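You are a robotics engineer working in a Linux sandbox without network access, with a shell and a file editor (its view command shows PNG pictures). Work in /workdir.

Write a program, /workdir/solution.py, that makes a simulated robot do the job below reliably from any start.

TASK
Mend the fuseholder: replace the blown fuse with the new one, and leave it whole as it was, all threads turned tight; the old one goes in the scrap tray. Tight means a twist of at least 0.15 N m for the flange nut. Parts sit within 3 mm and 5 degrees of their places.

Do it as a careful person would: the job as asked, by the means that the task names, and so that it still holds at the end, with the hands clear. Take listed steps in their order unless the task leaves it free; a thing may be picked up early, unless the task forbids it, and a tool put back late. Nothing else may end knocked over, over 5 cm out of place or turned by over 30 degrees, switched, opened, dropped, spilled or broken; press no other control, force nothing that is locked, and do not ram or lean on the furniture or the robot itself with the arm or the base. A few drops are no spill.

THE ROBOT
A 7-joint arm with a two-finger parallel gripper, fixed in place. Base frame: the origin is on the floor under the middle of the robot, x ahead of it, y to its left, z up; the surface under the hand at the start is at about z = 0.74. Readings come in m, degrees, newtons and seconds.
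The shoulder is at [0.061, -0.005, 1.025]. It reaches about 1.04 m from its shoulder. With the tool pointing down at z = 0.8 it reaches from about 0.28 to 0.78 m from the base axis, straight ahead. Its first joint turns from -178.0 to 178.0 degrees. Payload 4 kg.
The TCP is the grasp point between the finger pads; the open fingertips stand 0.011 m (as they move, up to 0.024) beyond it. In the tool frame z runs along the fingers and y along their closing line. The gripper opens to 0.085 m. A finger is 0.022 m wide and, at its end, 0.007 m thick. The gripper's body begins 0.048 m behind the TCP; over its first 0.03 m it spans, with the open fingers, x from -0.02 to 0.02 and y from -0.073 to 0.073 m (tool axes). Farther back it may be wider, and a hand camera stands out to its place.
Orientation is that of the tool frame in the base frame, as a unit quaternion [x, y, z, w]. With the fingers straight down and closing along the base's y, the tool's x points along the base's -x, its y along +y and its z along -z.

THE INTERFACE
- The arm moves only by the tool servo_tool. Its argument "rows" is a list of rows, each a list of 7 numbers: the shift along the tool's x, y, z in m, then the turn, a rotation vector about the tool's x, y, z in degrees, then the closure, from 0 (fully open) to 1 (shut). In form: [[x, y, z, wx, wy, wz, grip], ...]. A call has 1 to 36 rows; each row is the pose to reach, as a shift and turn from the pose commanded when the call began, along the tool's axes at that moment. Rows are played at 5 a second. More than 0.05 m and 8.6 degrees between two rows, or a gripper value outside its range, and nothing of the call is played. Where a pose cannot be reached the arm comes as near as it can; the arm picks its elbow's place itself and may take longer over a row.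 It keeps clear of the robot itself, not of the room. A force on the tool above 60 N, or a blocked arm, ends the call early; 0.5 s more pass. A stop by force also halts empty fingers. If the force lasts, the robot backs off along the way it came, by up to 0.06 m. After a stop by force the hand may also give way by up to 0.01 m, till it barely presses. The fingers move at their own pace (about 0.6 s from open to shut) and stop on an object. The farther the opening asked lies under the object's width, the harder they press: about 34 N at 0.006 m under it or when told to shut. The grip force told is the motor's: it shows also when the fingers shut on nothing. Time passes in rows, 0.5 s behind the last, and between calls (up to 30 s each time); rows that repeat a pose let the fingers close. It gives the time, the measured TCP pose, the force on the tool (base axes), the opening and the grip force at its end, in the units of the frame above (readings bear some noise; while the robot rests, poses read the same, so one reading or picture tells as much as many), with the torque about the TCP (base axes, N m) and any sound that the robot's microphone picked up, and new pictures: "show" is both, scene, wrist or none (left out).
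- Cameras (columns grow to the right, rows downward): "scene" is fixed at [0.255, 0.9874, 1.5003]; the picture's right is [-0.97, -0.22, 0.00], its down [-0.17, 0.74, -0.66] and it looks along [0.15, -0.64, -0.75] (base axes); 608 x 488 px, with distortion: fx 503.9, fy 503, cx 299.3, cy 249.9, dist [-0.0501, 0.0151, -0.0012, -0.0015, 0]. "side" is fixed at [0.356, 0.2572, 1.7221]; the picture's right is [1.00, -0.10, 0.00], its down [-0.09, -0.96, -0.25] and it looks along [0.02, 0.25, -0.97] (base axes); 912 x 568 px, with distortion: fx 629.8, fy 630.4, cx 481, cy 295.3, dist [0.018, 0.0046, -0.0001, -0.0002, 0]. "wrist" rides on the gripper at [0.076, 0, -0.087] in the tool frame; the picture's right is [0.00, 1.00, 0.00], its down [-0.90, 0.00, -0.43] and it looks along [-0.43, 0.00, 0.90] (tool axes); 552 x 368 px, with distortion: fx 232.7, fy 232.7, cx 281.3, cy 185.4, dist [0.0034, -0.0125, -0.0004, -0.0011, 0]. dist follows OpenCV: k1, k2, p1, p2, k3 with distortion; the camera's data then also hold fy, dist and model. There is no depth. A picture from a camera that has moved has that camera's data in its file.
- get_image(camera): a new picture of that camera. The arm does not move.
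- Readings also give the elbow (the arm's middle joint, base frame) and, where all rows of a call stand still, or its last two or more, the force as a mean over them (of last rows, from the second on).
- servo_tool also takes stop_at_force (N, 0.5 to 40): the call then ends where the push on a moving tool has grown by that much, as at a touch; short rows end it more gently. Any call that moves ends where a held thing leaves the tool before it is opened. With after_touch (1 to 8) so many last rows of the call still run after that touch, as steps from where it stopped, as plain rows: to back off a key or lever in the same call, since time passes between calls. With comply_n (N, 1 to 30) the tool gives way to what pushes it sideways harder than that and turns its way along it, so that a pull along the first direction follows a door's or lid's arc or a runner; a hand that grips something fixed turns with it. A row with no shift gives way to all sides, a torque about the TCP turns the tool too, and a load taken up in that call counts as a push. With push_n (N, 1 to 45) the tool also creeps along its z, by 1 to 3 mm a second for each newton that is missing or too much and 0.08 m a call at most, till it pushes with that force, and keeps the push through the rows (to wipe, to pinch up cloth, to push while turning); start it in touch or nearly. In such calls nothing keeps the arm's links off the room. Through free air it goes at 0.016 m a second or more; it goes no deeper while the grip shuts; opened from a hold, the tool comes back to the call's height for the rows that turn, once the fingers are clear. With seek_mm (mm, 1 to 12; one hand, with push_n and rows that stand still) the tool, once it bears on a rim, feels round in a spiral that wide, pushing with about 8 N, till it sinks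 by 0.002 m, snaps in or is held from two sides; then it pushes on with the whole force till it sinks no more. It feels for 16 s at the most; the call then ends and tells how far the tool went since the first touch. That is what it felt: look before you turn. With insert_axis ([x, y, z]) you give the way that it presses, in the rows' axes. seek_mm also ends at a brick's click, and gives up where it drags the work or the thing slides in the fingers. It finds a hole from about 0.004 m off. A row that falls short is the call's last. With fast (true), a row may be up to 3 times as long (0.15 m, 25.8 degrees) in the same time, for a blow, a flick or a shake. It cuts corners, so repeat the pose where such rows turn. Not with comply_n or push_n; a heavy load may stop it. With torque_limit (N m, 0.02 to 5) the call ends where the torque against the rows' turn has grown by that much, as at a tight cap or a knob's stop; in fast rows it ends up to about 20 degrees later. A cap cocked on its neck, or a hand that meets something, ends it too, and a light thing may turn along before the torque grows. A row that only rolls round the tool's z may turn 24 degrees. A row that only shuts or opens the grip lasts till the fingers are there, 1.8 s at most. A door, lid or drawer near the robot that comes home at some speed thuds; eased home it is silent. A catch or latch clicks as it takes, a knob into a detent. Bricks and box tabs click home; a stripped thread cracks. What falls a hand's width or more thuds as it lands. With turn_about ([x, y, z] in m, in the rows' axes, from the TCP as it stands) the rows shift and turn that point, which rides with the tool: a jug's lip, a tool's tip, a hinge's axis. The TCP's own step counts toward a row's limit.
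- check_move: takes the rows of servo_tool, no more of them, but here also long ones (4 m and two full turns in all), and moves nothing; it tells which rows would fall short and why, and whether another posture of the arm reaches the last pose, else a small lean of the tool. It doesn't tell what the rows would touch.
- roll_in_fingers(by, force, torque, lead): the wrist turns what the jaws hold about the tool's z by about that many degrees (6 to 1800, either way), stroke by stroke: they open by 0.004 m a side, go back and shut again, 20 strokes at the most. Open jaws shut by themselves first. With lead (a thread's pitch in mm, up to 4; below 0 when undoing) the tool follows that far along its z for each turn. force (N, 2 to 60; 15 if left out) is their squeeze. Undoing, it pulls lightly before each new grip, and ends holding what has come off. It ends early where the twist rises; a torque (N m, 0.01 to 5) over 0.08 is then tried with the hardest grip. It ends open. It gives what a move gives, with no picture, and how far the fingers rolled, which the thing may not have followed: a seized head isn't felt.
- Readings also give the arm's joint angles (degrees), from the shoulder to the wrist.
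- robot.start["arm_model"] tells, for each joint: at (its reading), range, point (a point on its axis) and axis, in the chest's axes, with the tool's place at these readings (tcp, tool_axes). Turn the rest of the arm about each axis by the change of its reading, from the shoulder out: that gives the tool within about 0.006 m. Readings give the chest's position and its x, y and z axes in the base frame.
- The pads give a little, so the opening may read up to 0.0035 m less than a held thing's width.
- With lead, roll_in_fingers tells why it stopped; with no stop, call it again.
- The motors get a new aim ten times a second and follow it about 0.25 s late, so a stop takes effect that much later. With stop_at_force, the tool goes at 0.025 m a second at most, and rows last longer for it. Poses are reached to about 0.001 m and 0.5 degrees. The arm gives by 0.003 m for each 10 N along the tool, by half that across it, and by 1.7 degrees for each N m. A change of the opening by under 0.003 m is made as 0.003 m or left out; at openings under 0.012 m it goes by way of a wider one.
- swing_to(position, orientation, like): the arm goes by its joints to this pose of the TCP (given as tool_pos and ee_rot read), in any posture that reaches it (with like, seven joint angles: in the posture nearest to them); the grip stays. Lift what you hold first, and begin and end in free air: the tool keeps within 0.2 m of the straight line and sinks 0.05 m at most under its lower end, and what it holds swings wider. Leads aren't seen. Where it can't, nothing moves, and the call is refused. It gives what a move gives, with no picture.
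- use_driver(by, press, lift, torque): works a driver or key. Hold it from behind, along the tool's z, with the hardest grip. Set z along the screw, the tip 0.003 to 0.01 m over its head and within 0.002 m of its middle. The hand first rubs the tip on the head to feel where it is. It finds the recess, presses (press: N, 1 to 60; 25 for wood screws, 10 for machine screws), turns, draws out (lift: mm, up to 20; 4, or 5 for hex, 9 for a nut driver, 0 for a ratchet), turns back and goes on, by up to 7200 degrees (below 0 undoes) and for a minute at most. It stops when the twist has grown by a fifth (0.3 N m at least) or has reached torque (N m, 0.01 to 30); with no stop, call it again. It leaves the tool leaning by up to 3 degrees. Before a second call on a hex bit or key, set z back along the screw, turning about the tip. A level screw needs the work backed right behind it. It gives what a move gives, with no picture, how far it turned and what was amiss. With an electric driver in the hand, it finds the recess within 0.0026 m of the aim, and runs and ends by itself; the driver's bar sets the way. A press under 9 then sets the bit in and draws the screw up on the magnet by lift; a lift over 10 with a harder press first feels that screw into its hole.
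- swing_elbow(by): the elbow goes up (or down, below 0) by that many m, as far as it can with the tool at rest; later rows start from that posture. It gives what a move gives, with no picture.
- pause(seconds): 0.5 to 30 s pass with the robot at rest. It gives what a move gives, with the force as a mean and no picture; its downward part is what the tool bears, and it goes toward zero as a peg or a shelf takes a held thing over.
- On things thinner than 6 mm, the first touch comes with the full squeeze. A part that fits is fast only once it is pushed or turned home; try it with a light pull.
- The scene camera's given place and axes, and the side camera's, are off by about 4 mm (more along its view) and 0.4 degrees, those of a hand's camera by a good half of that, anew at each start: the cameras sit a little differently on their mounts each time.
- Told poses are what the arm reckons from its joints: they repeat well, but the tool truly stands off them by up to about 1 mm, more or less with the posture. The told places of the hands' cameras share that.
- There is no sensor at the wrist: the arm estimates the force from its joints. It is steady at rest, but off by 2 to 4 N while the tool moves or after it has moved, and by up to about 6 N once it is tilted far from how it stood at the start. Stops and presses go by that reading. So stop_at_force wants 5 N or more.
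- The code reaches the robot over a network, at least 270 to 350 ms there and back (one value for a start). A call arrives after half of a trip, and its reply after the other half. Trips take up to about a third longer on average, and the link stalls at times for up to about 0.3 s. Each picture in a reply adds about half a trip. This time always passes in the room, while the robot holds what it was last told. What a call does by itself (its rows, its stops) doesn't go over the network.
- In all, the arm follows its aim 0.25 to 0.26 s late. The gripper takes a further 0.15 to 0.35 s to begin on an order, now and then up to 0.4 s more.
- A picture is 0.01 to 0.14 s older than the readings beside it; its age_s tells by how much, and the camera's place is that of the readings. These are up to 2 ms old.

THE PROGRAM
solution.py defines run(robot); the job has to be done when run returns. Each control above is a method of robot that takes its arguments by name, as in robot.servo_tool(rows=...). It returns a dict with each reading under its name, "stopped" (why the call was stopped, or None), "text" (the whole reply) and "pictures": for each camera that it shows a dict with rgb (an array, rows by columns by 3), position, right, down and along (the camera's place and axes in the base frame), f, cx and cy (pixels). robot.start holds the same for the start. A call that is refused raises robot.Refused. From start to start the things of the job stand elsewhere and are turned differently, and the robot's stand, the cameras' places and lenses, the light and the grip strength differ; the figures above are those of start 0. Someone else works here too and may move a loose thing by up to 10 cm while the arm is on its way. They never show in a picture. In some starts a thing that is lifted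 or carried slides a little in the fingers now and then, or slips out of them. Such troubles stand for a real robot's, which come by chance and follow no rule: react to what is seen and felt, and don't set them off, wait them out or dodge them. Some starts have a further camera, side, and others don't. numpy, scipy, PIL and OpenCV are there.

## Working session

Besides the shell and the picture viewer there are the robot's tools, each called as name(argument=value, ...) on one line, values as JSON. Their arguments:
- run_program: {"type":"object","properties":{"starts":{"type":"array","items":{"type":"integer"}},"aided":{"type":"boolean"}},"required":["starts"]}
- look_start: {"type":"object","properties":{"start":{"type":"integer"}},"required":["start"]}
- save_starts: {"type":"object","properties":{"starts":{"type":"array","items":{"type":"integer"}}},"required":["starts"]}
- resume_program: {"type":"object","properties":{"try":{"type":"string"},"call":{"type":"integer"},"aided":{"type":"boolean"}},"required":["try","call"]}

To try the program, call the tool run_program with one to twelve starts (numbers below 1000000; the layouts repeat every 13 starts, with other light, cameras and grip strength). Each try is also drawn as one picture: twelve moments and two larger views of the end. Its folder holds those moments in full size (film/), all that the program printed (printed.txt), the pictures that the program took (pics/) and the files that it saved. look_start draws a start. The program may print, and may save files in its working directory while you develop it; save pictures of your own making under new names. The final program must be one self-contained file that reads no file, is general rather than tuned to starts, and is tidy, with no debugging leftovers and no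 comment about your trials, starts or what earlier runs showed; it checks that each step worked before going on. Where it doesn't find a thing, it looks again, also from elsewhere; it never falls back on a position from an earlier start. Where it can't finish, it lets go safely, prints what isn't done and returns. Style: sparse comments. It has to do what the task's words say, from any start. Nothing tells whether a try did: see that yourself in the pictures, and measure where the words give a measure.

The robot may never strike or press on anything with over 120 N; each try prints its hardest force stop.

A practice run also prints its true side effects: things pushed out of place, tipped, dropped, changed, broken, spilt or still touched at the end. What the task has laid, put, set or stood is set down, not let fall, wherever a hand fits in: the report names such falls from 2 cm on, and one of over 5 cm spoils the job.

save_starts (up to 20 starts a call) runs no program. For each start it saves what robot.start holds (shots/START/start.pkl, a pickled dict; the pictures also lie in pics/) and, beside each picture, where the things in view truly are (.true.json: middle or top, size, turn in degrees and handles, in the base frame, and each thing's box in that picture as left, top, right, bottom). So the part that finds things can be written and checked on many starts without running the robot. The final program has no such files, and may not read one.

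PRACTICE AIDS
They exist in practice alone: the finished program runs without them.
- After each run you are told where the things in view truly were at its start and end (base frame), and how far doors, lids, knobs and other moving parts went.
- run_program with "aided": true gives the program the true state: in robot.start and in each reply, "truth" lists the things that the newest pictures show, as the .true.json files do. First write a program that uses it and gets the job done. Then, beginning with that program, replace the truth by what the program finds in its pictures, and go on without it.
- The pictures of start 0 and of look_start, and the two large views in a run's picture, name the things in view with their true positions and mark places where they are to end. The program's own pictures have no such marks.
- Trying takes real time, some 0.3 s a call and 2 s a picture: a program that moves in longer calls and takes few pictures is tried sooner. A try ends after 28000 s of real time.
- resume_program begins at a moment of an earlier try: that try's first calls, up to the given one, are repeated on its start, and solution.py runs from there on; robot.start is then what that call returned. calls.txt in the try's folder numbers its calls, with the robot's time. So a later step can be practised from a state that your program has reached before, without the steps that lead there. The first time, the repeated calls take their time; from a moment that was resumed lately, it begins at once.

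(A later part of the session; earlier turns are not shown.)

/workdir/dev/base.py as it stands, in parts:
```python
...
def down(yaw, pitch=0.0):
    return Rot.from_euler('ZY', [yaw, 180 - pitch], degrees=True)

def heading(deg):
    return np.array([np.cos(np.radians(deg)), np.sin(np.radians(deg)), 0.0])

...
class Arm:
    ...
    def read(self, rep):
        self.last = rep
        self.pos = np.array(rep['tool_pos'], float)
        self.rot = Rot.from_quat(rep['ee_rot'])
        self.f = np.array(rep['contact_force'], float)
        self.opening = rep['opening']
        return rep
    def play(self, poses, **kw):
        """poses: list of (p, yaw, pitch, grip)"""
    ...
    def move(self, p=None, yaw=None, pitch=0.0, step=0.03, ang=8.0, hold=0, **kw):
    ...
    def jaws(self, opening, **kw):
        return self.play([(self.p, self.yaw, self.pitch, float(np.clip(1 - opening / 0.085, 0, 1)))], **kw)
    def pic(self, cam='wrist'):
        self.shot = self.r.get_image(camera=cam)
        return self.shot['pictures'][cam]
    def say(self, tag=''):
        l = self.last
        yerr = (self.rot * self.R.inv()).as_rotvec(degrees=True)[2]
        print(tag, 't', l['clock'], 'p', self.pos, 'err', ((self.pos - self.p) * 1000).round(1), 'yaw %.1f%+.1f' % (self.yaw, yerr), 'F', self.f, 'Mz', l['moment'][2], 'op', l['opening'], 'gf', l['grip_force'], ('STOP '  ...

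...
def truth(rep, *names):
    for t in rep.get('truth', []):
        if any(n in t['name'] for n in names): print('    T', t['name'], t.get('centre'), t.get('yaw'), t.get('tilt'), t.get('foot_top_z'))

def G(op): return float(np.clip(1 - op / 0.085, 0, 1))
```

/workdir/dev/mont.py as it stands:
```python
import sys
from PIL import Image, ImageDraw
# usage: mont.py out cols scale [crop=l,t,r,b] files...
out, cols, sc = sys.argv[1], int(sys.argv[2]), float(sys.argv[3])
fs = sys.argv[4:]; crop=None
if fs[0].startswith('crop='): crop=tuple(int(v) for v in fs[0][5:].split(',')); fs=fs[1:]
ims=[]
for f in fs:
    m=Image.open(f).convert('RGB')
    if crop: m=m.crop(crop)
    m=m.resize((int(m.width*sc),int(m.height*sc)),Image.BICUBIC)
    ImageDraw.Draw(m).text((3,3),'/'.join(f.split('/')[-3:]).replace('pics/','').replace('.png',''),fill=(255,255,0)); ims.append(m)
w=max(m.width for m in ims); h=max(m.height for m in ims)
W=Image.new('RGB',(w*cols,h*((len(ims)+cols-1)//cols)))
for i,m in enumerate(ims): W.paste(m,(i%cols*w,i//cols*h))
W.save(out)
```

```bash
cd /workdir; d=$(ls -d runs/* | tail -1); cut -c1-200 $d/printed.txt | head -24; tail -1 $d/calls.txt
```

```text
down t 57.1 p [0.4111 0.49   0.8071] err [-0.7  0.3  1.1] yaw -75.0+0.1 F [ 0.1 -1.7  2.7] Mz 0.12 op 0.0172 gf 0.5  
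grip t 58.5 p [0.4123 0.4902 0.8078] err [0.5 0.5 1.8] yaw -75.0+0.1 F [ 1.3 -1.4  3.8] Mz -0.01 op 0.0101 gf 33.5  
   turn t 60.9 p [0.4082 0.486  0.8077] err [-0.1 -0.2  1.5] yaw -15.0+0.1 F [ 0.1 -0.6  3.8] Mz 0.07 op 0.0101 gf 34.5  
    T flange nut [0.413, 0.485, 0.784] 15.0 0 [0.779, 0.789]
    T flange nut [0.457, 0.441, 0.784] -45.0 0 [0.778, 0.789]
grip t 66.3 p [0.4127 0.4889 0.8078] err [ 0.9 -0.8  1.6] yaw -75.0-0.0 F [ 0.4 -2.   2.6] Mz 0.04 op 0.0101 gf 33.7  
   turn t 68.8 p [0.4094 0.4858 0.8078] err [ 1.1 -0.4  1.5] yaw -15.0-0.6 F [ 2.2 -0.8  1.2] Mz -0.01 op 0.0101 gf 34.2  
grip t 73.2 p [0.4126 0.489  0.808 ] err [ 0.8 -0.7  1.7] yaw -75.0-0.3 F [ 1.6 -1.3  1.4] Mz -0.13 op 0.0101 gf 33.8  
   turn t 75.8 p [0.4092 0.4859 0.808 ] err [ 0.9 -0.3  1.5] yaw -15.0-0.3 F [ 1.3 -0.8  4.2] Mz -0.09 op 0.0101 gf 33.8  
grip t 80.8 p [0.4125 0.4899 0.8076] err [0.7 0.2 1.1] yaw -75.0+0.1 F [-0.2 -0.6  3.1] Mz -0.09 op 0.0101 gf 33.8  
   turn t 83.3 p [0.4085 0.486  0.8077] err [ 0.2 -0.2  1. ] yaw -15.0-0.1 F [2.7 0.3 1.8] Mz 0.0 op 0.0101 gf 33.9  
grip t 87.4 p [0.4125 0.4896 0.8076] err [ 0.7 -0.1  0.9] yaw -75.0-0.2 F [ 0.3 -1.4  2.4] Mz -0.01 op 0.0101 gf 33.3  
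   turn t 89.8 p [0.4085 0.4861 0.8079] err [ 0.2 -0.1  1.1] yaw -15.0-0.1 F [ 2.1 -0.7  2.1] Mz 0.1 op 0.0101 gf 33.8  
grip t 94.2 p [0.4122 0.4904 0.8075] err [0.4 0.7 0.7] yaw -75.0-0.2 F [1.8 1.3 2.5] Mz 0.09 op 0.0101 gf 34.1  
   turn t 96.6 p [0.4079 0.4859 0.8079] err [-0.4 -0.3  0.9] yaw -15.0-0.1 F [ 1.  -0.5  3.9] Mz 0.0 op 0.0101 gf 34.2  
grip t 101.8 p [0.412  0.49   0.8078] err [0.2 0.3 0.8] yaw -75.0-0.0 F [3.4 1.7 2.9] Mz 0.12 op 0.0101 gf 33.3  
   turn t 104.2 p [0.4081 0.4861 0.8076] err [-0.2 -0.1  0.4] yaw -15.0-0.3 F [ 1.1 -0.3  4.3] Mz -0.07 op 0.0101 gf 34.1  
    T flange nut [0.413, 0.485, 0.785] 14.0 0 [0.78, 0.79]
    T flange nut [0.457, 0.441, 0.784] -45.0 0 [0.778, 0.789]
grip t 109.6 p [0.4124 0.4894 0.8079] err [ 0.6 -0.3  0.7] yaw -75.0-0.0 F [1.7 1.3 1.7] Mz 0.04 op 0.0101 gf 33.9  
   turn t 112.0 p [0.4089 0.4857 0.8079] err [ 0.6 -0.5  0.6] yaw -15.0-0.1 F [2.8 0.5 4.3] Mz 0.04 op 0.0101 gf 34.0  
grip t 117.0 p [0.4123 0.4899 0.8081] err [0.5 0.2 0.8] yaw -75.0+0.1 F [ 2.2 -0.1  2.3] Mz 0.04 op 0.0101 gf 33.8  
   turn t 119.4 p [0.4081 0.486  0.808 ] err [-0.2 -0.2  0.5] yaw -15.0-0.1 F [3.5 0.6 2.7] Mz -0.12 op 0.0101 gf 33.7  
grip t 123.6 p [0.4123 0.4899 0.808 ] err [0.5 0.2 0.5] yaw -75.0+0.1 F [1.4 0.  2.3] Mz 0.03 op 0.0101 gf 34.4  
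97 184.9 s servo_tool
```

```bash
cd /workdir; cat dev/base.py > solution.py; cat >> solution.py <<'EOF'

def run(robot):
    a = Arm(robot)
    H = np.array([0.435, 0.463, 0.0]); U = heading(-45)
    N = H - 0.031*U + [0.0005,0,0]
    z = 0.8135
    a.move(N + z*Z, -75); a.say()
    a.move(N + z*Z, -195, ang=20); a.say()
    for k in range(16):
        a.jaws(0.0); a.say('grip')
        a.move(N + (z + 0.0005)*Z, -15, ang=22); a.say('  turn')
        z += 0.0005
        z0 = a.pos[2]
        a.move(N + (z + 0.003)*Z, -15); a.say('  pull')
        a.pic(); truth(a.shot, 'flange')
        if a.pos[2] - z0 > 0.002: 
            a.move(N + (z + 0.02)*Z, -15, step=0.003); a.say('  lifted')
            a.pic(); truth(a.shot, 'flange')
            break
        a.move(N + z*Z, -15)
        a.jaws(0.016)
        a.move(N + z*Z, -195, ang=22)
EOF
```

```text
(no output)
```

resume_program(try="007_start0", call=97, aided=true)

```text
start 0: the program ran to its end; ended at 265 s after 50 calls; force stops 0; side effects: fu nut0 is still touched; picture: runs/008_start0/film.png
truly, at the start (base frame, m): new fuse middle [0.316, 0.624, 0.747], turned -154.0 degrees; flange nut middle [0.413, 0.485, 0.784], turned -45.0 degrees; flange nut middle [0.457, 0.441, 0.784], turned -45.0 degrees; amber cover middle [0.435, 0.463, 0.783], turned -45.0 degrees; blown fuse middle [0.435, 0.463, 0.781], turned -45.0 degrees; scrap tray top [0.588, 0.244, 0.744], turned -36.0 degrees; nut driver middle [0.661, 0.371, 0.807], turned -45.0 degrees; scrap tray middle [0.588, 0.244, 0.751], turned -36.0 degrees
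truly, at the end (base frame, m): new fuse middle [0.316, 0.624, 0.747], turned -154.0 degrees; flange nut middle [0.411, 0.485, 0.811], turned 136.0 degrees; flange nut middle [0.457, 0.441, 0.784], turned -45.0 degrees; amber cover middle [0.35, 0.378, 0.758], turned -45.0 degrees; blown fuse middle [0.435, 0.463, 0.781], turned -45.0 degrees; scrap tray top [0.588, 0.244, 0.744], turned -36.0 degrees; nut driver middle [0.661, 0.371, 0.807], turned -45.0 degrees; scrap tray middle [0.588, 0.244, 0.751], turned -36.0 degrees; leaflet middle [0.684, 0.691, 0.873], turned -60.0 degrees
0.4 F [ 1.1 -1.3  0.1] Mz 0.03 op 0.0101 gf 33.5  
  pull t 216.9 p [0.4144 0.4842 0.8145] err [ 0.8 -0.7 -3.5] yaw -15.0+0.2 F [ 2.5 -0.4 -4.5] Mz 0.03 op 0.0101 gf 33.4  
    T flange nut [0.413, 0.485, 0.788] 135.0 0 [0.783, 0.793]
    T flange nut [0.457, 0.441, 0.784] -45.0 0 [0.778, 0.789]
grip t 223.9 p [0.4125 0.4851 0.8144] err [-1.1  0.2 -0.6] yaw -195.0+0.2 F [0.  0.2 1. ] Mz 0.05 op 0.0101 gf 33.8  
  turn t 226.9 p [0.4149 0.4841 0.8147] err [ 1.3 -0.8 -0.8] yaw -15.0+0.6 F [ 1.9 -0.4 -0.5] Mz -0.04 op 0.0101 gf 33.7  
  pull t 227.9 p [0.4149 0.4841 0.8147] err [ 1.3 -0.8 -3.8] yaw -15.0+0.6 F [ 3.2  0.8 -5.1] Mz -0.04 op 0.0101 gf 33.6  
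    T flange nut [0.413, 0.485, 0.789] -45.0 0 [0.783, 0.794]
    T flange nut [0.457, 0.441, 0.784] -45.0 0 [0.778, 0.789]
grip t 235.2 p [0.4131 0.4848 0.815 ] err [-0.5 -0.1 -0.5] yaw -195.0+0.5 F [ 0.3 -0.2 -0.6] Mz 0.02 op 0.0101 gf 33.8  
  turn t 238.2 p [0.4141 0.4842 0.8154] err [ 0.5 -0.7 -0.6] yaw -15.0+0.4 F [ 1.  -1.6 -0.3] Mz -0.08 op 0.0101 gf 33.9  
  pull t 239.2 p [0.4141 0.4843 0.8154] err [ 0.5 -0.6 -3.6] yaw -15.0+0.3 F [ 2.4 -0.6 -5.1] Mz -0.09 op 0.0101 gf 33.8  
    T flange nut [0.413, 0.485, 0.789] 135.0 0 [0.784, 0.794]
    T flange nut [0.457, 0.441, 0.784] -45.0 0 [0.778, 0.789]
grip t 246.4 p [0.4127 0.4847 0.8158] err [-0.9 -0.2 -0.2] yaw -195.0+0.3 F [-0.8 -0.3  0.8] Mz 0.07 op 0.0101 gf 33.7  
  turn t 249.4 p [0.4147 0.4842 0.816 ] err [ 1.1 -0.7 -0.5] yaw -15.0+0.2 F [ 0.9 -1.7  0.2] Mz 0.0 op 0.0101 gf 34.4  
  pull t 250.4 p [0.4146 0.4842 0.816 ] err [ 1.  -0.7 -3.5] yaw -15.0+0.3 F [ 2.4 -1.1 -4.6] Mz 0.0 op 0.0101 gf 33.6  
    T flange nut [0.413, 0.485, 0.79] -45.0 0 [0.784, 0.795]
    T flange nut [0.457, 0.441, 0.784] -45.0 0 [0.778, 0.789]
grip t 257.4 p [0.4124 0.4848 0.816 ] err [-1.2 -0.1 -0.5] yaw -195.0+0.1 F [ 0.2 -0.8  1.1] Mz 0.09 op 0.0101 gf 33.8  
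  turn t 260.4 p [0.4146 0.4842 0.8167] err [ 1.  -0.7 -0.3] yaw -15.0+0.3 F [ 1.5 -1.2  0.3] Mz 0.04 op 0.0101 gf 33.4  
  pull t 261.5 p [0.4131 0.4851 0.8196] err [-0.5  0.2 -0.4] yaw -15.0+0.5 F [ 0.  -1.7 -0.1] Mz 0.07 op 0.0101 gf 33.7  
    T flange nut [0.412, 0.486, 0.793] 136.0 0 [0.788, 0.799]
    T flange nut [0.457, 0.441, 0.784] -45.0 0 [0.778, 0.789]
  lifted t 264.0 p [0.4128 0.485  0.837 ] err [-0.8  0.1  0. ] yaw -15.0+0.4 F [-0.2 -0.1  0.3] Mz -0.11 op 0.0101 gf 34.2  
    T flange nut [0.411, 0.485, 0.811] 136.0 0 [0.806, 0.816]
    T flange nut [0.457, 0.441, 0.784] -45.0 0 [0.778, 0.789]
```

```bash
cd /workdir; d=$(ls -d runs/* | tail -1); cut -c1-200 $d/printed.txt | grep -v "0.457, 0.441" | head -24; tail -1 $d/calls.txt
```

```text
 t 185.9 p [0.4123 0.4848 0.813 ] err [-1.3 -0.1 -0.5] yaw -75.0+0.4 F [ 0.4 -1.4 -0.9] Mz -0.07 op 0.016 gf 0.1  
 t 188.2 p [0.4126 0.4855 0.8139] err [-1.   0.6  0.4] yaw -195.0-0.1 F [ 0.2  0.5 -0.6] Mz 0.1 op 0.016 gf 0.0  
grip t 189.6 p [0.4128 0.485  0.8132] err [-0.8  0.1 -0.3] yaw -195.0+0.1 F [-0.5  0.1 -0.4] Mz 0.08 op 0.0101 gf 34.1  
  turn t 192.6 p [0.4147 0.4841 0.8135] err [ 1.1 -0.8 -0.5] yaw -15.0+0.4 F [ 1.5 -1.1  0.6] Mz -0.04 op 0.0101 gf 33.7  
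  pull t 193.6 p [0.4146 0.4841 0.8135] err [ 1.  -0.8 -3.5] yaw -15.0+0.4 F [ 3.1 -0.1 -4.3] Mz -0.04 op 0.0101 gf 34.3  
    T flange nut [0.413, 0.485, 0.787] 135.0 0 [0.782, 0.792]
grip t 201.3 p [0.4125 0.4848 0.8132] err [-1.1 -0.1 -0.8] yaw -195.0+0.5 F [0.4 0.  0.7] Mz 0.07 op 0.0101 gf 33.4  
  turn t 204.3 p [0.4146 0.4844 0.8135] err [ 1.  -0.5 -1. ] yaw -15.0+0.4 F [ 1.6 -0.6  0.6] Mz -0.01 op 0.0101 gf 33.8  
  pull t 205.3 p [0.4147 0.4844 0.8135] err [ 1.1 -0.5 -4. ] yaw -15.0+0.3 F [ 2.6 -0.2 -2.5] Mz 0.0 op 0.0101 gf 33.9  
    T flange nut [0.413, 0.485, 0.788] -45.0 0 [0.782, 0.793]
grip t 212.9 p [0.4128 0.4848 0.8138] err [-0.8 -0.1 -0.7] yaw -195.0+0.4 F [ 0.3 -1.5  0. ] Mz -0.03 op 0.0101 gf 34.0  
  turn t 215.9 p [0.4144 0.4842 0.8145] err [ 0.8 -0.7 -0.5] yaw -15.0+0.4 F [ 1.1 -1.3  0.1] Mz 0.03 op 0.0101 gf 33.5  
  pull t 216.9 p [0.4144 0.4842 0.8145] err [ 0.8 -0.7 -3.5] yaw -15.0+0.2 F [ 2.5 -0.4 -4.5] Mz 0.03 op 0.0101 gf 33.4  
    T flange nut [0.413, 0.485, 0.788] 135.0 0 [0.783, 0.793]
grip t 223.9 p [0.4125 0.4851 0.8144] err [-1.1  0.2 -0.6] yaw -195.0+0.2 F [0.  0.2 1. ] Mz 0.05 op 0.0101 gf 33.8  
  turn t 226.9 p [0.4149 0.4841 0.8147] err [ 1.3 -0.8 -0.8] yaw -15.0+0.6 F [ 1.9 -0.4 -0.5] Mz -0.04 op 0.0101 gf 33.7  
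  pull t 227.9 p [0.4149 0.4841 0.8147] err [ 1.3 -0.8 -3.8] yaw -15.0+0.6 F [ 3.2  0.8 -5.1] Mz -0.04 op 0.0101 gf 33.6  
    T flange nut [0.413, 0.485, 0.789] -45.0 0 [0.783, 0.794]
grip t 235.2 p [0.4131 0.4848 0.815 ] err [-0.5 -0.1 -0.5] yaw -195.0+0.5 F [ 0.3 -0.2 -0.6] Mz 0.02 op 0.0101 gf 33.8  
  turn t 238.2 p [0.4141 0.4842 0.8154] err [ 0.5 -0.7 -0.6] yaw -15.0+0.4 F [ 1.  -1.6 -0.3] Mz -0.08 op 0.0101 gf 33.9  
  pull t 239.2 p [0.4141 0.4843 0.8154] err [ 0.5 -0.6 -3.6] yaw -15.0+0.3 F [ 2.4 -0.6 -5.1] Mz -0.09 op 0.0101 gf 33.8  
    T flange nut [0.413, 0.485, 0.789] 135.0 0 [0.784, 0.794]
grip t 246.4 p [0.4127 0.4847 0.8158] err [-0.9 -0.2 -0.2] yaw -195.0+0.3 F [-0.8 -0.3  0.8] Mz 0.07 op 0.0101 gf 33.7  
  turn t 249.4 p [0.4147 0.4842 0.816 ] err [ 1.1 -0.7 -0.5] yaw -15.0+0.2 F [ 0.9 -1.7  0.2] Mz 0.0 op 0.0101 gf 34.4  
147 264.2 s get_image
```

```bash
cd /workdir; P=runs/008_start0/pics; python3 dev/mont.py /tmp/m.png 2 5.0 crop=200,130,360,290 $(ls $P/*wrist.png | tail -2)
```

```text
(no output)
```

View /tmp/m.png

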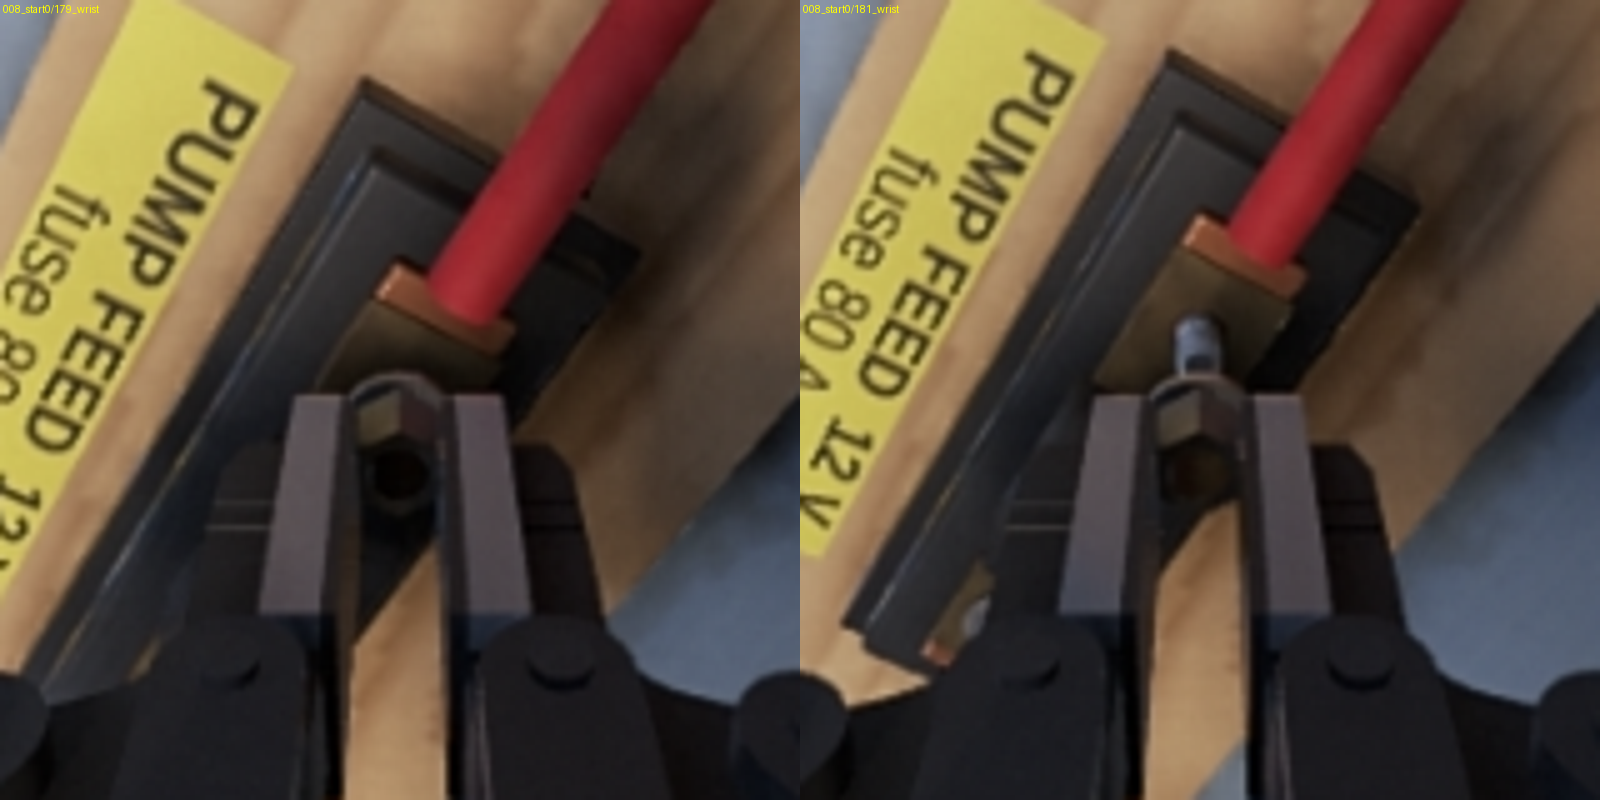

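```bash
cd /workdir
cat dev/base.py > solution.py; cat >> solution.py <<'EOF'

def run(robot):
    a = Arm(robot)
    S = np.array([0.4137, 0.4845, 0]); off = 0.001
    at = lambda yaw, z: S + off*heading(yaw) + z*Z
    a.move(at(-15, 0.826), -15); a.say()
    z = 0.826
    while z > 0.8125:
        z -= 0.001
        a.move(at(-15, z), -15); a.say('down')
        if a.pos[2] - z > 0.0028: break
    a.pic(); truth(a.shot, 'flange')
    for y in (-45, -75, -135, -195):
        a.move(at(y, z), y, ang=20); a.say('turn')
        a.pic(); truth(a.shot, 'flange')
    a.move(at(y, z+0.007), y); a.say('pull')
    a.pic(); truth(a.shot, 'flange')
EOF
```

```text
(no output)
```

resume_program(try="008_start0", call=147, aided=true)

```text
start 0: the program ran to its end; ended at 288 s after 25 calls; force stops 0; side effects: fu nut0 is still touched; picture: runs/009_start0/film.png
truly, at the start (base frame, m): new fuse middle [0.316, 0.624, 0.747], turned -154.0 degrees; flange nut middle [0.413, 0.485, 0.784], turned -45.0 degrees; flange nut middle [0.457, 0.441, 0.784], turned -45.0 degrees; amber cover middle [0.435, 0.463, 0.783], turned -45.0 degrees; blown fuse middle [0.435, 0.463, 0.781], turned -45.0 degrees; scrap tray top [0.588, 0.244, 0.744], turned -36.0 degrees; nut driver middle [0.661, 0.371, 0.807], turned -45.0 degrees; scrap tray middle [0.588, 0.244, 0.751], turned -36.0 degrees
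truly, at the end (base frame, m): new fuse middle [0.316, 0.624, 0.747], turned -154.0 degrees; flange nut middle [0.413, 0.485, 0.789], turned -45.0 degrees; flange nut middle [0.457, 0.441, 0.784], turned -45.0 degrees; amber cover middle [0.35, 0.378, 0.758], turned -45.0 degrees; blown fuse middle [0.435, 0.463, 0.781], turned -45.0 degrees; scrap tray top [0.588, 0.244, 0.744], turned -36.0 degrees; nut driver middle [0.661, 0.371, 0.807], turned -45.0 degrees; scrap tray middle [0.588, 0.244, 0.751], turned -36.0 degrees; leaflet middle [0.684, 0.691, 0.873], turned -60.0 degrees
5  0.484  0.8214] err [ 0.3 -0.2 -0.6] yaw -15.0-0.1 F [0.1 0.3 1. ] Mz 0.09 op 0.0101 gf 34.5  
down t 270.4 p [0.415  0.4839 0.8206] err [ 0.3 -0.3 -0.4] yaw -15.0-0.1 F [0.1 0.2 1. ] Mz 0.06 op 0.0101 gf 33.6  
down t 271.4 p [0.4149 0.484  0.8193] err [ 0.2 -0.2 -0.7] yaw -15.0-0.1 F [0.4 0.3 1. ] Mz 0.07 op 0.0101 gf 33.9  
down t 272.4 p [0.4148 0.484  0.8192] err [ 0.1 -0.2  0.2] yaw -15.0-0.1 F [0.5 0.3 1. ] Mz 0.07 op 0.0101 gf 33.5  
down t 273.4 p [0.4151 0.4842 0.818 ] err [ 0.4 -0.   0. ] yaw -15.0-0.1 F [0.5 0.5 0.8] Mz 0.07 op 0.0101 gf 33.9  
down t 274.3 p [0.415  0.484  0.8169] err [ 0.3 -0.2 -0.1] yaw -15.0-0.1 F [0.9 0.2 0.5] Mz 0.1 op 0.0101 gf 33.6  
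down t 275.3 p [0.4152 0.484  0.8161] err [ 0.5 -0.2  0.1] yaw -15.0-0.1 F [1.  0.5 0.7] Mz 0.04 op 0.0101 gf 34.4  
down t 276.3 p [0.4152 0.484  0.8161] err [ 0.5 -0.2  1.1] yaw -15.0-0.1 F [0.6 0.1 3. ] Mz 0.07 op 0.0101 gf 33.7  
down t 277.3 p [0.4152 0.484  0.8161] err [ 0.5 -0.2  2.1] yaw -15.0-0.1 F [ 0.4 -0.3  4.9] Mz 0.06 op 0.0101 gf 33.1  
down t 278.3 p [0.4152 0.484  0.8161] err [ 0.5 -0.2  3.1] yaw -15.0-0.1 F [ 0.1 -0.8  6.4] Mz 0.06 op 0.0101 gf 33.9  
    T flange nut [0.413, 0.485, 0.79] 135.0 0 [0.784, 0.795]
    T flange nut [0.457, 0.441, 0.784] -45.0 0 [0.778, 0.789]
turn t 279.9 p [0.4149 0.4836 0.816 ] err [ 0.5 -0.2  3. ] yaw -45.0-0.2 F [-0.7 -1.2  4.8] Mz 0.12 op 0.0101 gf 34.2  
    T flange nut [0.413, 0.485, 0.79] 105.0 0 [0.784, 0.795]
    T flange nut [0.457, 0.441, 0.784] -45.0 0 [0.778, 0.789]
turn t 281.6 p [0.4142 0.4834 0.8159] err [ 0.2 -0.1  2.9] yaw -75.0+0.1 F [-1.1 -1.3  6.7] Mz 0.08 op 0.0101 gf 34.0  
    T flange nut [0.413, 0.485, 0.789] 75.0 0 [0.784, 0.795]
    T flange nut [0.457, 0.441, 0.784] -45.0 0 [0.778, 0.789]
turn t 283.5 p [0.4128 0.4838 0.8157] err [-0.2  0.   2.7] yaw -135.0-0.1 F [-2.4 -1.   5.1] Mz 0.04 op 0.0101 gf 33.4  
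    T flange nut [0.413, 0.485, 0.789] 15.0 0 [0.784, 0.795]
    T flange nut [0.457, 0.441, 0.784] -45.0 0 [0.778, 0.789]
turn t 285.6 p [0.4125 0.4847 0.8155] err [-0.2 -0.1  2.5] yaw -195.0-0.2 F [-0.7 -1.1  4.8] Mz -0.03 op 0.0101 gf 34.1  
    T flange nut [0.413, 0.485, 0.789] -45.0 0 [0.784, 0.794]
    T flange nut [0.457, 0.441, 0.784] -45.0 0 [0.778, 0.789]
pull t 287.0 p [0.4125 0.4848 0.8155] err [-0.2  0.  -4.5] yaw -195.0-0.2 F [ 1.7  1.4 -6.8] Mz -0.03 op 0.0101 gf 34.1  
    T flange nut [0.413, 0.485, 0.789] -45.0 0 [0.784, 0.794]
    T flange nut [0.457, 0.441, 0.784] -45.0 0 [0.778, 0.789]
```

```bash
cd /workdir; d=$(ls -d runs/* | tail -1); cut -c1-200 $d/printed.txt | grep -v "0.457, 0.441" | head -8; tail -1 $d/calls.txt
```

```text
 t 265.4 p [0.4147 0.4845 0.8255] err [ 0.   0.3 -0.5] yaw -15.0+0.1 F [0.  0.2 0.6] Mz 0.04 op 0.0101 gf 34.1  
down t 266.4 p [0.4152 0.484  0.8248] err [ 0.5 -0.2 -0.2] yaw -15.0-0.1 F [0.4 0.2 0.6] Mz 0.1 op 0.0101 gf 33.7  
down t 267.4 p [0.415  0.484  0.8236] err [ 0.3 -0.2 -0.4] yaw -15.0-0.1 F [0.7 0.5 0.9] Mz 0.1 op 0.0101 gf 34.1  
down t 268.4 p [0.415  0.4839 0.8225] err [ 0.3 -0.3 -0.5] yaw -15.0-0.1 F [0.3 0.4 0.6] Mz 0.09 op 0.0101 gf 33.4  
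down t 269.4 p [0.415  0.484  0.8214] err [ 0.3 -0.2 -0.6] yaw -15.0-0.1 F [0.1 0.3 1. ] Mz 0.09 op 0.0101 gf 34.5  
down t 270.4 p [0.415  0.4839 0.8206] err [ 0.3 -0.3 -0.4] yaw -15.0-0.1 F [0.1 0.2 1. ] Mz 0.06 op 0.0101 gf 33.6  
down t 271.4 p [0.4149 0.484  0.8193] err [ 0.2 -0.2 -0.7] yaw -15.0-0.1 F [0.4 0.3 1. ] Mz 0.07 op 0.0101 gf 33.9  
down t 272.4 p [0.4148 0.484  0.8192] err [ 0.1 -0.2  0.2] yaw -15.0-0.1 F [0.5 0.3 1. ] Mz 0.07 op 0.0101 gf 33.5  
172 287.3 s get_image
```

```bash
cd /workdir; cat dev/base.py > solution.py; cat >> solution.py <<'EOF'

def run(robot):
    a = Arm(robot)
    S = np.array([0.4137, 0.4845, 0])
    a.play([(a.p + [0,0,-0.0045], a.yaw, 0, 1.0)]); a.p = a.pos.copy(); a.say()
    z = 0.8135
    for k in range(5):
        a.jaws(0.016)
        a.move(S + z*Z, -15, ang=22)
        a.jaws(0.0); a.say('grip')
        a.move(S + (z-0.0005)*Z, -195, ang=22); a.say('  turn')
    a.pic(); truth(a.shot, 'flange')
    e = -0.005
    at = lambda yaw, z: S + e*heading(yaw) + z*Z
    a.jaws(0.016)
    a.move(S + z*Z, -15, ang=22)
    a.move(at(-15, z), -15)
    z = 0.8088
    a.move(at(-15, z), -15)
    for k in range(20):
        a.jaws(0.0)
        if k < 17:
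            a.play([(at(y, z), y, 0, 1.0) for y in np.linspace(-15, -75, 9)[1:]], torque_limit=0.3); a.say('   turn')
        else:
            a.say('grip')
            for y in np.linspace(-15, -75, 13)[1:]:
                a.play([(at(y, z), y, 0, 1.0)]); a.say('   step')
                if abs(a.last['moment'][2]) > 0.3: a.pic(); truth(a.shot, 'flange')
                if abs(a.last['moment'][2]) > 0.6: return
        if k > 15: a.pic(); truth(a.shot, 'flange')
        a.play([(a.p, a.yaw, 0, G(0.016))] + [(at(y, z), y, 0, G(0.016)) for y in np.linspace(a.yaw, -15, 9)[1:]])
EOF
```

```text
(no output)
```

resume_program(try="009_start0", call=172, aided=true)

```text
start 0: the program ran to its end; ended at 510 s after 124 calls; force stops 0; side effects: none; picture: runs/010_start0/film.png
truly, at the start (base frame, m): new fuse middle [0.316, 0.624, 0.747], turned -154.0 degrees; flange nut middle [0.413, 0.485, 0.784], turned -45.0 degrees; flange nut middle [0.457, 0.441, 0.784], turned -45.0 degrees; amber cover middle [0.435, 0.463, 0.783], turned -45.0 degrees; blown fuse middle [0.435, 0.463, 0.781], turned -45.0 degrees; scrap tray top [0.588, 0.244, 0.744], turned -36.0 degrees; nut driver middle [0.661, 0.371, 0.807], turned -45.0 degrees; scrap tray middle [0.588, 0.244, 0.751], turned -36.0 degrees
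truly, at the end (base frame, m): new fuse middle [0.316, 0.624, 0.747], turned -154.0 degrees; flange nut middle [0.413, 0.485, 0.784], turned 117.0 degrees; flange nut middle [0.457, 0.441, 0.784], turned -45.0 degrees; amber cover middle [0.35, 0.378, 0.758], turned -45.0 degrees; blown fuse middle [0.435, 0.463, 0.781], turned -45.0 degrees; scrap tray top [0.588, 0.244, 0.744], turned -36.0 degrees; nut driver middle [0.661, 0.371, 0.807], turned -45.0 degrees; scrap tray middle [0.588, 0.244, 0.751], turned -36.0 degrees; leaflet middle [0.684, 0.691, 0.873], turned -60.0 degrees
0.789]
    T flange nut [0.457, 0.441, 0.784] -45.0 0 [0.778, 0.789]
   step t 484.9 p [0.4107 0.4881 0.8089] err [ 0.2 -0.2  0.1] yaw -50.0+0.3 F [1.8 2.1 0.6] Mz 0.18 op 0.0111 gf 33.6  
   step t 485.9 p [0.411  0.4886 0.8087] err [ 0.2  0.  -0.1] yaw -55.0+0.3 F [ 2.2  2.3 -0.1] Mz 0.14 op 0.0111 gf 34.1  
   step t 486.9 p [0.4114 0.4887 0.8089] err [ 0.2 -0.1  0.1] yaw -60.0+0.1 F [1.5 1.3 0.5] Mz 0.06 op 0.0115 gf 33.7  
   step t 487.9 p [0.4116 0.489  0.8089] err [ 0.  -0.   0.1] yaw -65.0+0.3 F [1.  1.  0.1] Mz 0.07 op 0.0115 gf 34.2  
   step t 488.9 p [0.4122 0.4886 0.8087] err [ 0.2 -0.6 -0.1] yaw -70.0+0.2 F [-0.1 -0.3 -0.1] Mz 0.07 op 0.0111 gf 33.9  
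   step t 489.9 p [0.4126 0.4888 0.8087] err [ 0.2 -0.5 -0.1] yaw -75.0+0.3 F [ 1.2  0.3 -0.1] Mz -0.1 op 0.0111 gf 34.3  
    T flange nut [0.413, 0.485, 0.784] 118.0 0 [0.778, 0.789]
grip t 494.7 p [0.4094 0.4855 0.8088] err [ 0.5 -0.3  0. ] yaw -15.0-0.1 F [ 1.1  2.  -0.7] Mz -0.12 op 0.0111 gf 33.8  
   step t 495.7 p [0.4093 0.4861 0.8088] err [ 0.3 -0.1  0. ] yaw -20.0-0.0 F [ 1.   1.7 -0.2] Mz -0.09 op 0.0107 gf 34.0  
   step t 496.7 p [0.4097 0.4863 0.8089] err [ 0.5 -0.3  0.1] yaw -25.0-0.2 F [ 0.2  1.  -0.4] Mz -0.1 op 0.0105 gf 33.7  
   step t 497.7 p [0.4097 0.4868 0.8089] err [ 0.3 -0.2  0.1] yaw -30.0-0.1 F [1.4 0.6 0.5] Mz 0.0 op 0.0101 gf 34.1  
   step t 498.7 p [0.4101 0.4874 0.8089] err [0.5 0.  0.1] yaw -35.0+0.3 F [ 1.3  0.3 -0.5] Mz 0.09 op 0.0105 gf 33.8  
   step t 499.6 p [0.4101 0.4878 0.8089] err [0.2 0.1 0.1] yaw -40.0+0.6 F [1.3 0.4 0.3] Mz 0.11 op 0.0105 gf 34.0  
   step t 500.6 p [0.4105 0.4878 0.8087] err [ 0.3 -0.2 -0.1] yaw -45.0+0.3 F [ 0.7  1.3 -0.5] Mz 0.17 op 0.0107 gf 33.5  
   step t 501.6 p [0.4107 0.4881 0.8087] err [ 0.2 -0.2 -0.1] yaw -50.0+0.6 F [ 0.1  1.6 -0.4] Mz 0.1 op 0.0111 gf 33.8  
   step t 502.7 p [0.4114 0.4882 0.809 ] err [ 0.6 -0.4  0.2] yaw -55.0+0.2 F [0.8 0.4 0.5] Mz 0.19 op 0.0111 gf 33.4  
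   step t 503.7 p [0.4117 0.4884 0.809 ] err [ 0.5 -0.4  0.2] yaw -60.0+0.2 F [ 1.9  0.6 -1. ] Mz 0.05 op 0.0115 gf 34.0  
   step t 504.7 p [0.4118 0.4885 0.8088] err [ 0.2 -0.5  0. ] yaw -65.0+0.2 F [ 0.9  1.3 -0.4] Mz 0.06 op 0.0115 gf 33.8  
   step t 505.7 p [0.4122 0.4888 0.8088] err [ 0.2 -0.4  0. ] yaw -70.0-0.0 F [ 0.7  1.4 -0.1] Mz 0.08 op 0.0111 gf 33.8  
   step t 506.7 p [0.4126 0.4887 0.8088] err [ 0.2 -0.6  0. ] yaw -75.0+0.2 F [1.6 1.6 0.6] Mz 0.09 op 0.0111 gf 34.3  
    T flange nut [0.413, 0.485, 0.784] 117.0 0 [0.778, 0.789]
```

```bash
cd /workdir; d=$(ls -d runs/* | tail -1); cut -c1-200 $d/printed.txt | grep -v "0.457, 0.441" | head -62; tail -1 $d/calls.txt
```

```text
 t 288.4 p [0.4124 0.4848 0.8153] err [0. 0. 0.] yaw -195.2+0.0 F [-1.2 -1.1 -2.9] Mz -0.02 op 0.0101 gf 34.0  
grip t 294.5 p [0.4141 0.4844 0.8136] err [ 0.4 -0.1  0.1] yaw -15.0+0.2 F [ 0.3  0.2 -0.4] Mz 0.09 op 0.0101 gf 33.5  
  turn t 297.5 p [0.4133 0.4849 0.8131] err [-0.4  0.4  0.1] yaw -195.0-0.4 F [-2.1 -4.3 -0.2] Mz 0.13 op 0.0101 gf 34.3  
grip t 304.3 p [0.4145 0.4842 0.8136] err [ 0.8 -0.3  0.1] yaw -15.0+0.1 F [-0.5 -0.2  0.8] Mz -0.01 op 0.0101 gf 33.9  
  turn t 307.3 p [0.4129 0.4848 0.8132] err [-0.8  0.3  0.2] yaw -195.0-0.2 F [-3.3 -3.2 -0.6] Mz -0.01 op 0.0101 gf 33.7  
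grip t 314.1 p [0.4144 0.4844 0.8127] err [ 0.7 -0.1 -0.8] yaw -15.0+0.1 F [-0.2 -2.8  0.2] Mz 0.08 op 0.0101 gf 33.5  
  turn t 317.1 p [0.4132 0.4849 0.8128] err [-0.5  0.4 -0.2] yaw -195.0-0.3 F [-1.8 -1.8  0.6] Mz -0.02 op 0.0101 gf 34.0  
grip t 323.0 p [0.4141 0.4845 0.8136] err [0.4 0.  0.1] yaw -15.0+0.3 F [ 0.9 -1.6 -0.6] Mz 0.07 op 0.0101 gf 34.1  
  turn t 326.0 p [0.4135 0.4847 0.8133] err [-0.2  0.2  0.3] yaw -195.0-0.3 F [-3.4 -4.1 -0.5] Mz 0.05 op 0.0101 gf 33.6  
grip t 332.8 p [0.4145 0.4843 0.8129] err [ 0.8 -0.2 -0.6] yaw -15.0+0.2 F [-0.3 -0.7 -0.4] Mz 0.07 op 0.0101 gf 33.6  
  turn t 335.8 p [0.413  0.4851 0.8127] err [-0.7  0.6 -0.3] yaw -195.0-0.3 F [-1.7 -3.   0.4] Mz 0.02 op 0.0101 gf 33.7  
    T flange nut [0.413, 0.485, 0.787] 135.0 0 [0.781, 0.792]
   turn t 346.5 p [0.4128 0.4893 0.8084] err [ 0.4 -0.  -0.4] yaw -75.0-0.2 F [-2.3 -1.6  1. ] Mz 0.04 op 0.0101 gf 33.7  
   turn t 353.6 p [0.413  0.4887 0.8083] err [ 0.6 -0.6 -0.5] yaw -75.0-0.0 F [-1.6 -3.2  0.4] Mz -0.01 op 0.0101 gf 33.8  
   turn t 360.4 p [0.4127 0.489  0.8083] err [ 0.3 -0.3 -0.5] yaw -75.0-0.0 F [-1.1 -4.   0.4] Mz 0.05 op 0.0101 gf 33.2  
   turn t 367.5 p [0.4128 0.489  0.8088] err [ 0.4 -0.3  0. ] yaw -75.0+0.1 F [-2.2 -0.8  0.6] Mz -0.16 op 0.0101 gf 34.1  
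   turn t 374.2 p [0.4127 0.4888 0.8089] err [ 0.3 -0.5  0.1] yaw -75.0-0.0 F [-1.4 -2.5  0.9] Mz 0.06 op 0.0101 gf 33.6  
   turn t 381.4 p [0.4128 0.4891 0.8092] err [ 0.4 -0.2  0.4] yaw -75.0-0.0 F [-1.6 -2.4 -0.1] Mz 0.03 op 0.0101 gf 33.3  
   turn t 388.2 p [0.4127 0.489  0.8088] err [ 0.3 -0.3  0. ] yaw -75.0+0.3 F [-1.3 -0.4 -0.1] Mz -0.08 op 0.0101 gf 33.6  
   turn t 394.8 p [0.4127 0.4887 0.8087] err [ 0.3 -0.6 -0.1] yaw -75.0+0.3 F [-1.8 -1.  -1.2] Mz 0.05 op 0.0101 gf 34.2  
   turn t 401.6 p [0.4127 0.4888 0.8082] err [ 0.3 -0.5 -0.6] yaw -75.0+0.1 F [-2.6 -0.7  0.4] Mz 0.04 op 0.0101 gf 33.8  
   turn t 408.7 p [0.4128 0.4889 0.8087] err [ 0.4 -0.4 -0.1] yaw -75.0+0.2 F [-1.5 -0.2 -0.1] Mz -0.03 op 0.0101 gf 33.8  
   turn t 415.5 p [0.4128 0.4885 0.8085] err [ 0.4 -0.8 -0.3] yaw -75.0-0.0 F [-1.8 -2.3 -0.7] Mz -0.07 op 0.0101 gf 33.4  
   turn t 421.9 p [0.4128 0.4887 0.8087] err [ 0.4 -0.6 -0.1] yaw -75.0+0.1 F [-2.4 -3.3  0.9] Mz 0.03 op 0.0101 gf 33.8  
   turn t 429.1 p [0.4126 0.4887 0.8085] err [ 0.2 -0.6 -0.3] yaw -75.0+0.1 F [-0.7 -2.9 -0.7] Mz -0.07 op 0.0101 gf 33.9  
   turn t 435.7 p [0.4129 0.4886 0.8083] err [ 0.5 -0.7 -0.5] yaw -75.0+0.2 F [-1.9  0.   0.1] Mz -0.04 op 0.0101 gf 33.4  
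   turn t 442.5 p [0.4129 0.4886 0.8087] err [ 0.5 -0.7 -0.1] yaw -75.0-0.0 F [-1.  -3.9  0.7] Mz 0.0 op 0.0101 gf 33.5  
   turn t 449.5 p [0.4127 0.4888 0.8086] err [ 0.3 -0.5 -0.2] yaw -75.0+0.2 F [-1.7  0.8  0.4] Mz -0.14 op 0.0101 gf 33.7  
   turn t 456.1 p [0.4127 0.489  0.8085] err [ 0.3 -0.3 -0.3] yaw -75.0+0.1 F [-3.  -1.1 -1.9] Mz 0.06 op 0.0101 gf 33.4  
    T flange nut [0.413, 0.485, 0.784] -165.0 0 [0.779, 0.789]
grip t 460.9 p [0.41   0.4853 0.8088] err [ 1.1 -0.5  0. ] yaw -15.0-0.2 F [ 0.2 -0.4 -1.1] Mz -0.15 op 0.0101 gf 33.6  
   step t 461.9 p [0.4101 0.4856 0.8087] err [ 1.1 -0.6 -0.1] yaw -20.0-0.1 F [ 1.3  0.1 -1.1] Mz -0.03 op 0.0101 gf 33.3  
   step t 462.9 p [0.4102 0.4859 0.8087] err [ 1.  -0.7 -0.1] yaw -25.0-0.1 F [ 0.2  1.  -0.7] Mz 0.06 op 0.0101 gf 33.9  
   step t 463.9 p [0.4105 0.4862 0.8088] err [ 1.1 -0.8  0. ] yaw -30.0+0.2 F [ 0.6 -0.9  0.1] Mz 0.07 op 0.0101 gf 34.0  
   step t 464.9 p [0.4107 0.4866 0.8088] err [ 1.1 -0.8  0. ] yaw -35.0+0.2 F [ 0.6 -1.2  0. ] Mz -0.04 op 0.0101 gf 34.4  
   step t 465.9 p [0.4109 0.4872 0.8087] err [ 1.  -0.5 -0.1] yaw -40.0+0.0 F [ 1.6 -1.6 -0.6] Mz -0.05 op 0.0101 gf 33.5  
   step t 466.9 p [0.4111 0.4875 0.8087] err [ 0.9 -0.5 -0.1] yaw -45.0+0.3 F [ 2.  -2.1 -0.4] Mz -0.06 op 0.0101 gf 33.7  
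   step t 467.9 p [0.4114 0.4876 0.8087] err [ 0.9 -0.7 -0.1] yaw -50.0+0.1 F [ 2.1 -1.5 -0.3] Mz -0.11 op 0.0101 gf 33.4  
   step t 468.9 p [0.4117 0.4877 0.8087] err [ 0.9 -0.9 -0.1] yaw -55.0-0.0 F [ 2.  -1.6 -0.9] Mz -0.01 op 0.0101 gf 33.5  
   step t 469.9 p [0.4119 0.4879 0.8086] err [ 0.7 -0.9 -0.2] yaw -60.0-0.1 F [ 1.1 -1.3 -1. ] Mz -0.02 op 0.0101 gf 33.8  
   step t 470.9 p [0.4121 0.4882 0.8089] err [ 0.5 -0.8  0.1] yaw -65.0-0.1 F [ 1.1 -1.4 -0.3] Mz 0.03 op 0.0101 gf 34.1  
   step t 471.9 p [0.4124 0.4884 0.8089] err [ 0.4 -0.8  0.1] yaw -70.0+0.3 F [ 2.1 -2.7 -0.1] Mz -0.02 op 0.0101 gf 34.1  
   step t 472.9 p [0.4126 0.4883 0.8089] err [ 0.2 -1.   0.1] yaw -75.0+0.2 F [ 0.7 -1.8  0.3] Mz 0.09 op 0.0101 gf 33.6  
    T flange nut [0.413, 0.485, 0.784] 136.0 0 [0.778, 0.789]
grip t 477.5 p [0.4094 0.4854 0.8089] err [ 0.5 -0.4  0.1] yaw -15.0+0.1 F [-0.7  0.7 -0.1] Mz 0.02 op 0.0101 gf 33.6  
   step t 478.5 p [0.4095 0.4857 0.8089] err [ 0.5 -0.5  0.1] yaw -20.0+0.3 F [-0.1  0.9  0.3] Mz 0.14 op 0.0101 gf 34.1  
   step t 479.5 p [0.4098 0.4864 0.8089] err [ 0.6 -0.2  0.1] yaw -25.0+0.2 F [1.3 0.8 1. ] Mz 0.16 op 0.0101 gf 33.4  
   step t 480.5 p [0.4099 0.4867 0.8089] err [ 0.5 -0.3  0.1] yaw -30.0+0.5 F [1.2 1.3 1.1] Mz 0.21 op 0.0105 gf 33.5  
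   step t 481.5 p [0.41   0.4869 0.8087] err [ 0.4 -0.5 -0.1] yaw -35.0+0.6 F [1.4 1.6 0.6] Mz 0.24 op 0.0105 gf 33.4  
   step t 482.4 p [0.41   0.4874 0.8087] err [ 0.1 -0.3 -0.1] yaw -40.0+0.3 F [ 2.   0.7 -0.3] Mz 0.25 op 0.0107 gf 33.6  
   step t 483.4 p [0.4104 0.4877 0.8089] err [ 0.2 -0.3  0.1] yaw -45.0+0.4 F [1.7 1.7 0.8] Mz 0.33 op 0.0107 gf 33.5  
    T flange nut [0.413, 0.485, 0.784] 119.0 0 [0.778, 0.789]
   step t 484.9 p [0.4107 0.4881 0.8089] err [ 0.2 -0.2  0.1] yaw -50.0+0.3 F [1.8 2.1 0.6] Mz 0.18 op 0.0111 gf 33.6  
   step t 485.9 p [0.411  0.4886 0.8087] err [ 0.2  0.  -0.1] yaw -55.0+0.3 F [ 2.2  2.3 -0.1] Mz 0.14 op 0.0111 gf 34.1  
   step t 486.9 p [0.4114 0.4887 0.8089] err [ 0.2 -0.1  0.1] yaw -60.0+0.1 F [1.5 1.3 0.5] Mz 0.06 op 0.0115 gf 33.7  
   step t 487.9 p [0.4116 0.489  0.8089] err [ 0.  -0.   0.1] yaw -65.0+0.3 F [1.  1.  0.1] Mz 0.07 op 0.0115 gf 34.2  
   step t 488.9 p [0.4122 0.4886 0.8087] err [ 0.2 -0.6 -0.1] yaw -70.0+0.2 F [-0.1 -0.3 -0.1] Mz 0.07 op 0.0111 gf 33.9  
   step t 489.9 p [0.4126 0.4888 0.8087] err [ 0.2 -0.5 -0.1] yaw -75.0+0.3 F [ 1.2  0.3 -0.1] Mz -0.1 op 0.0111 gf 34.3  
    T flange nut [0.413, 0.485, 0.784] 118.0 0 [0.778, 0.789]
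grip t 494.7 p [0.4094 0.4855 0.8088] err [ 0.5 -0.3  0. ] yaw -15.0-0.1 F [ 1.1  2.  -0.7] Mz -0.12 op 0.0111 gf 33.8  
   step t 495.7 p [0.4093 0.4861 0.8088] err [ 0.3 -0.1  0. ] yaw -20.0-0.0 F [ 1.   1.7 -0.2] Mz -0.09 op 0.0107 gf 34.0  
   step t 496.7 p [0.4097 0.4863 0.8089] err [ 0.5 -0.3  0.1] yaw -25.0-0.2 F [ 0.2  1.  -0.4] Mz -0.1 op 0.0105 gf 33.7  
296 509.9 s servo_tool
```

```bash
cd /workdir; cat dev/base.py > solution.py; cat >> solution.py <<'EOF'

def run(robot):
    a = Arm(robot)
    S = np.array([0.4137, 0.4845, 0])
    a.yaw = -15.0; a.R = down(-15); 
    def nut():
        a.pic()
        print('      NUT', [t['yaw'] for t in a.shot['truth'] if 'flange' in t['name'] and t['centre'][0] < 0.43])
    for e, z, n, kw in ((-0.005, 0.8088, 9, {}), (-0.005, 0.8088, 9, {}), (-0.005, 0.8088, 4, dict(fast=True)), (-0.005, 0.8088, 4, dict(fast=True)), (-0.002, 0.8075, 9, {}), (-0.002, 0.8075, 4, dict(fast=True))):
        at = lambda yaw: S + e*heading(yaw) + z*Z
        a.move(at(-15), -15)
        a.jaws(0.0); a.say('grip')
        a.play([(at(y), y, 0, 1.0) for y in np.linspace(-15, -75, n)[1:]], **kw); a.say('   turn %s' % ((e, z, n),))
        nut()
        a.play([(a.p, a.yaw, 0, G(0.016))] + [(at(y), y, 0, G(0.016)) for y in np.linspace(a.yaw, -15, 9)[1:]])
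    a.move(S + 0.8088*Z, -35)
    for k in range(2):
        a.read(robot.roll_in_fingers(by=25, force=60, torque=0.5, lead=1.0)); a.say('roll')
        nut()
EOF
```

```text
(no output)
```

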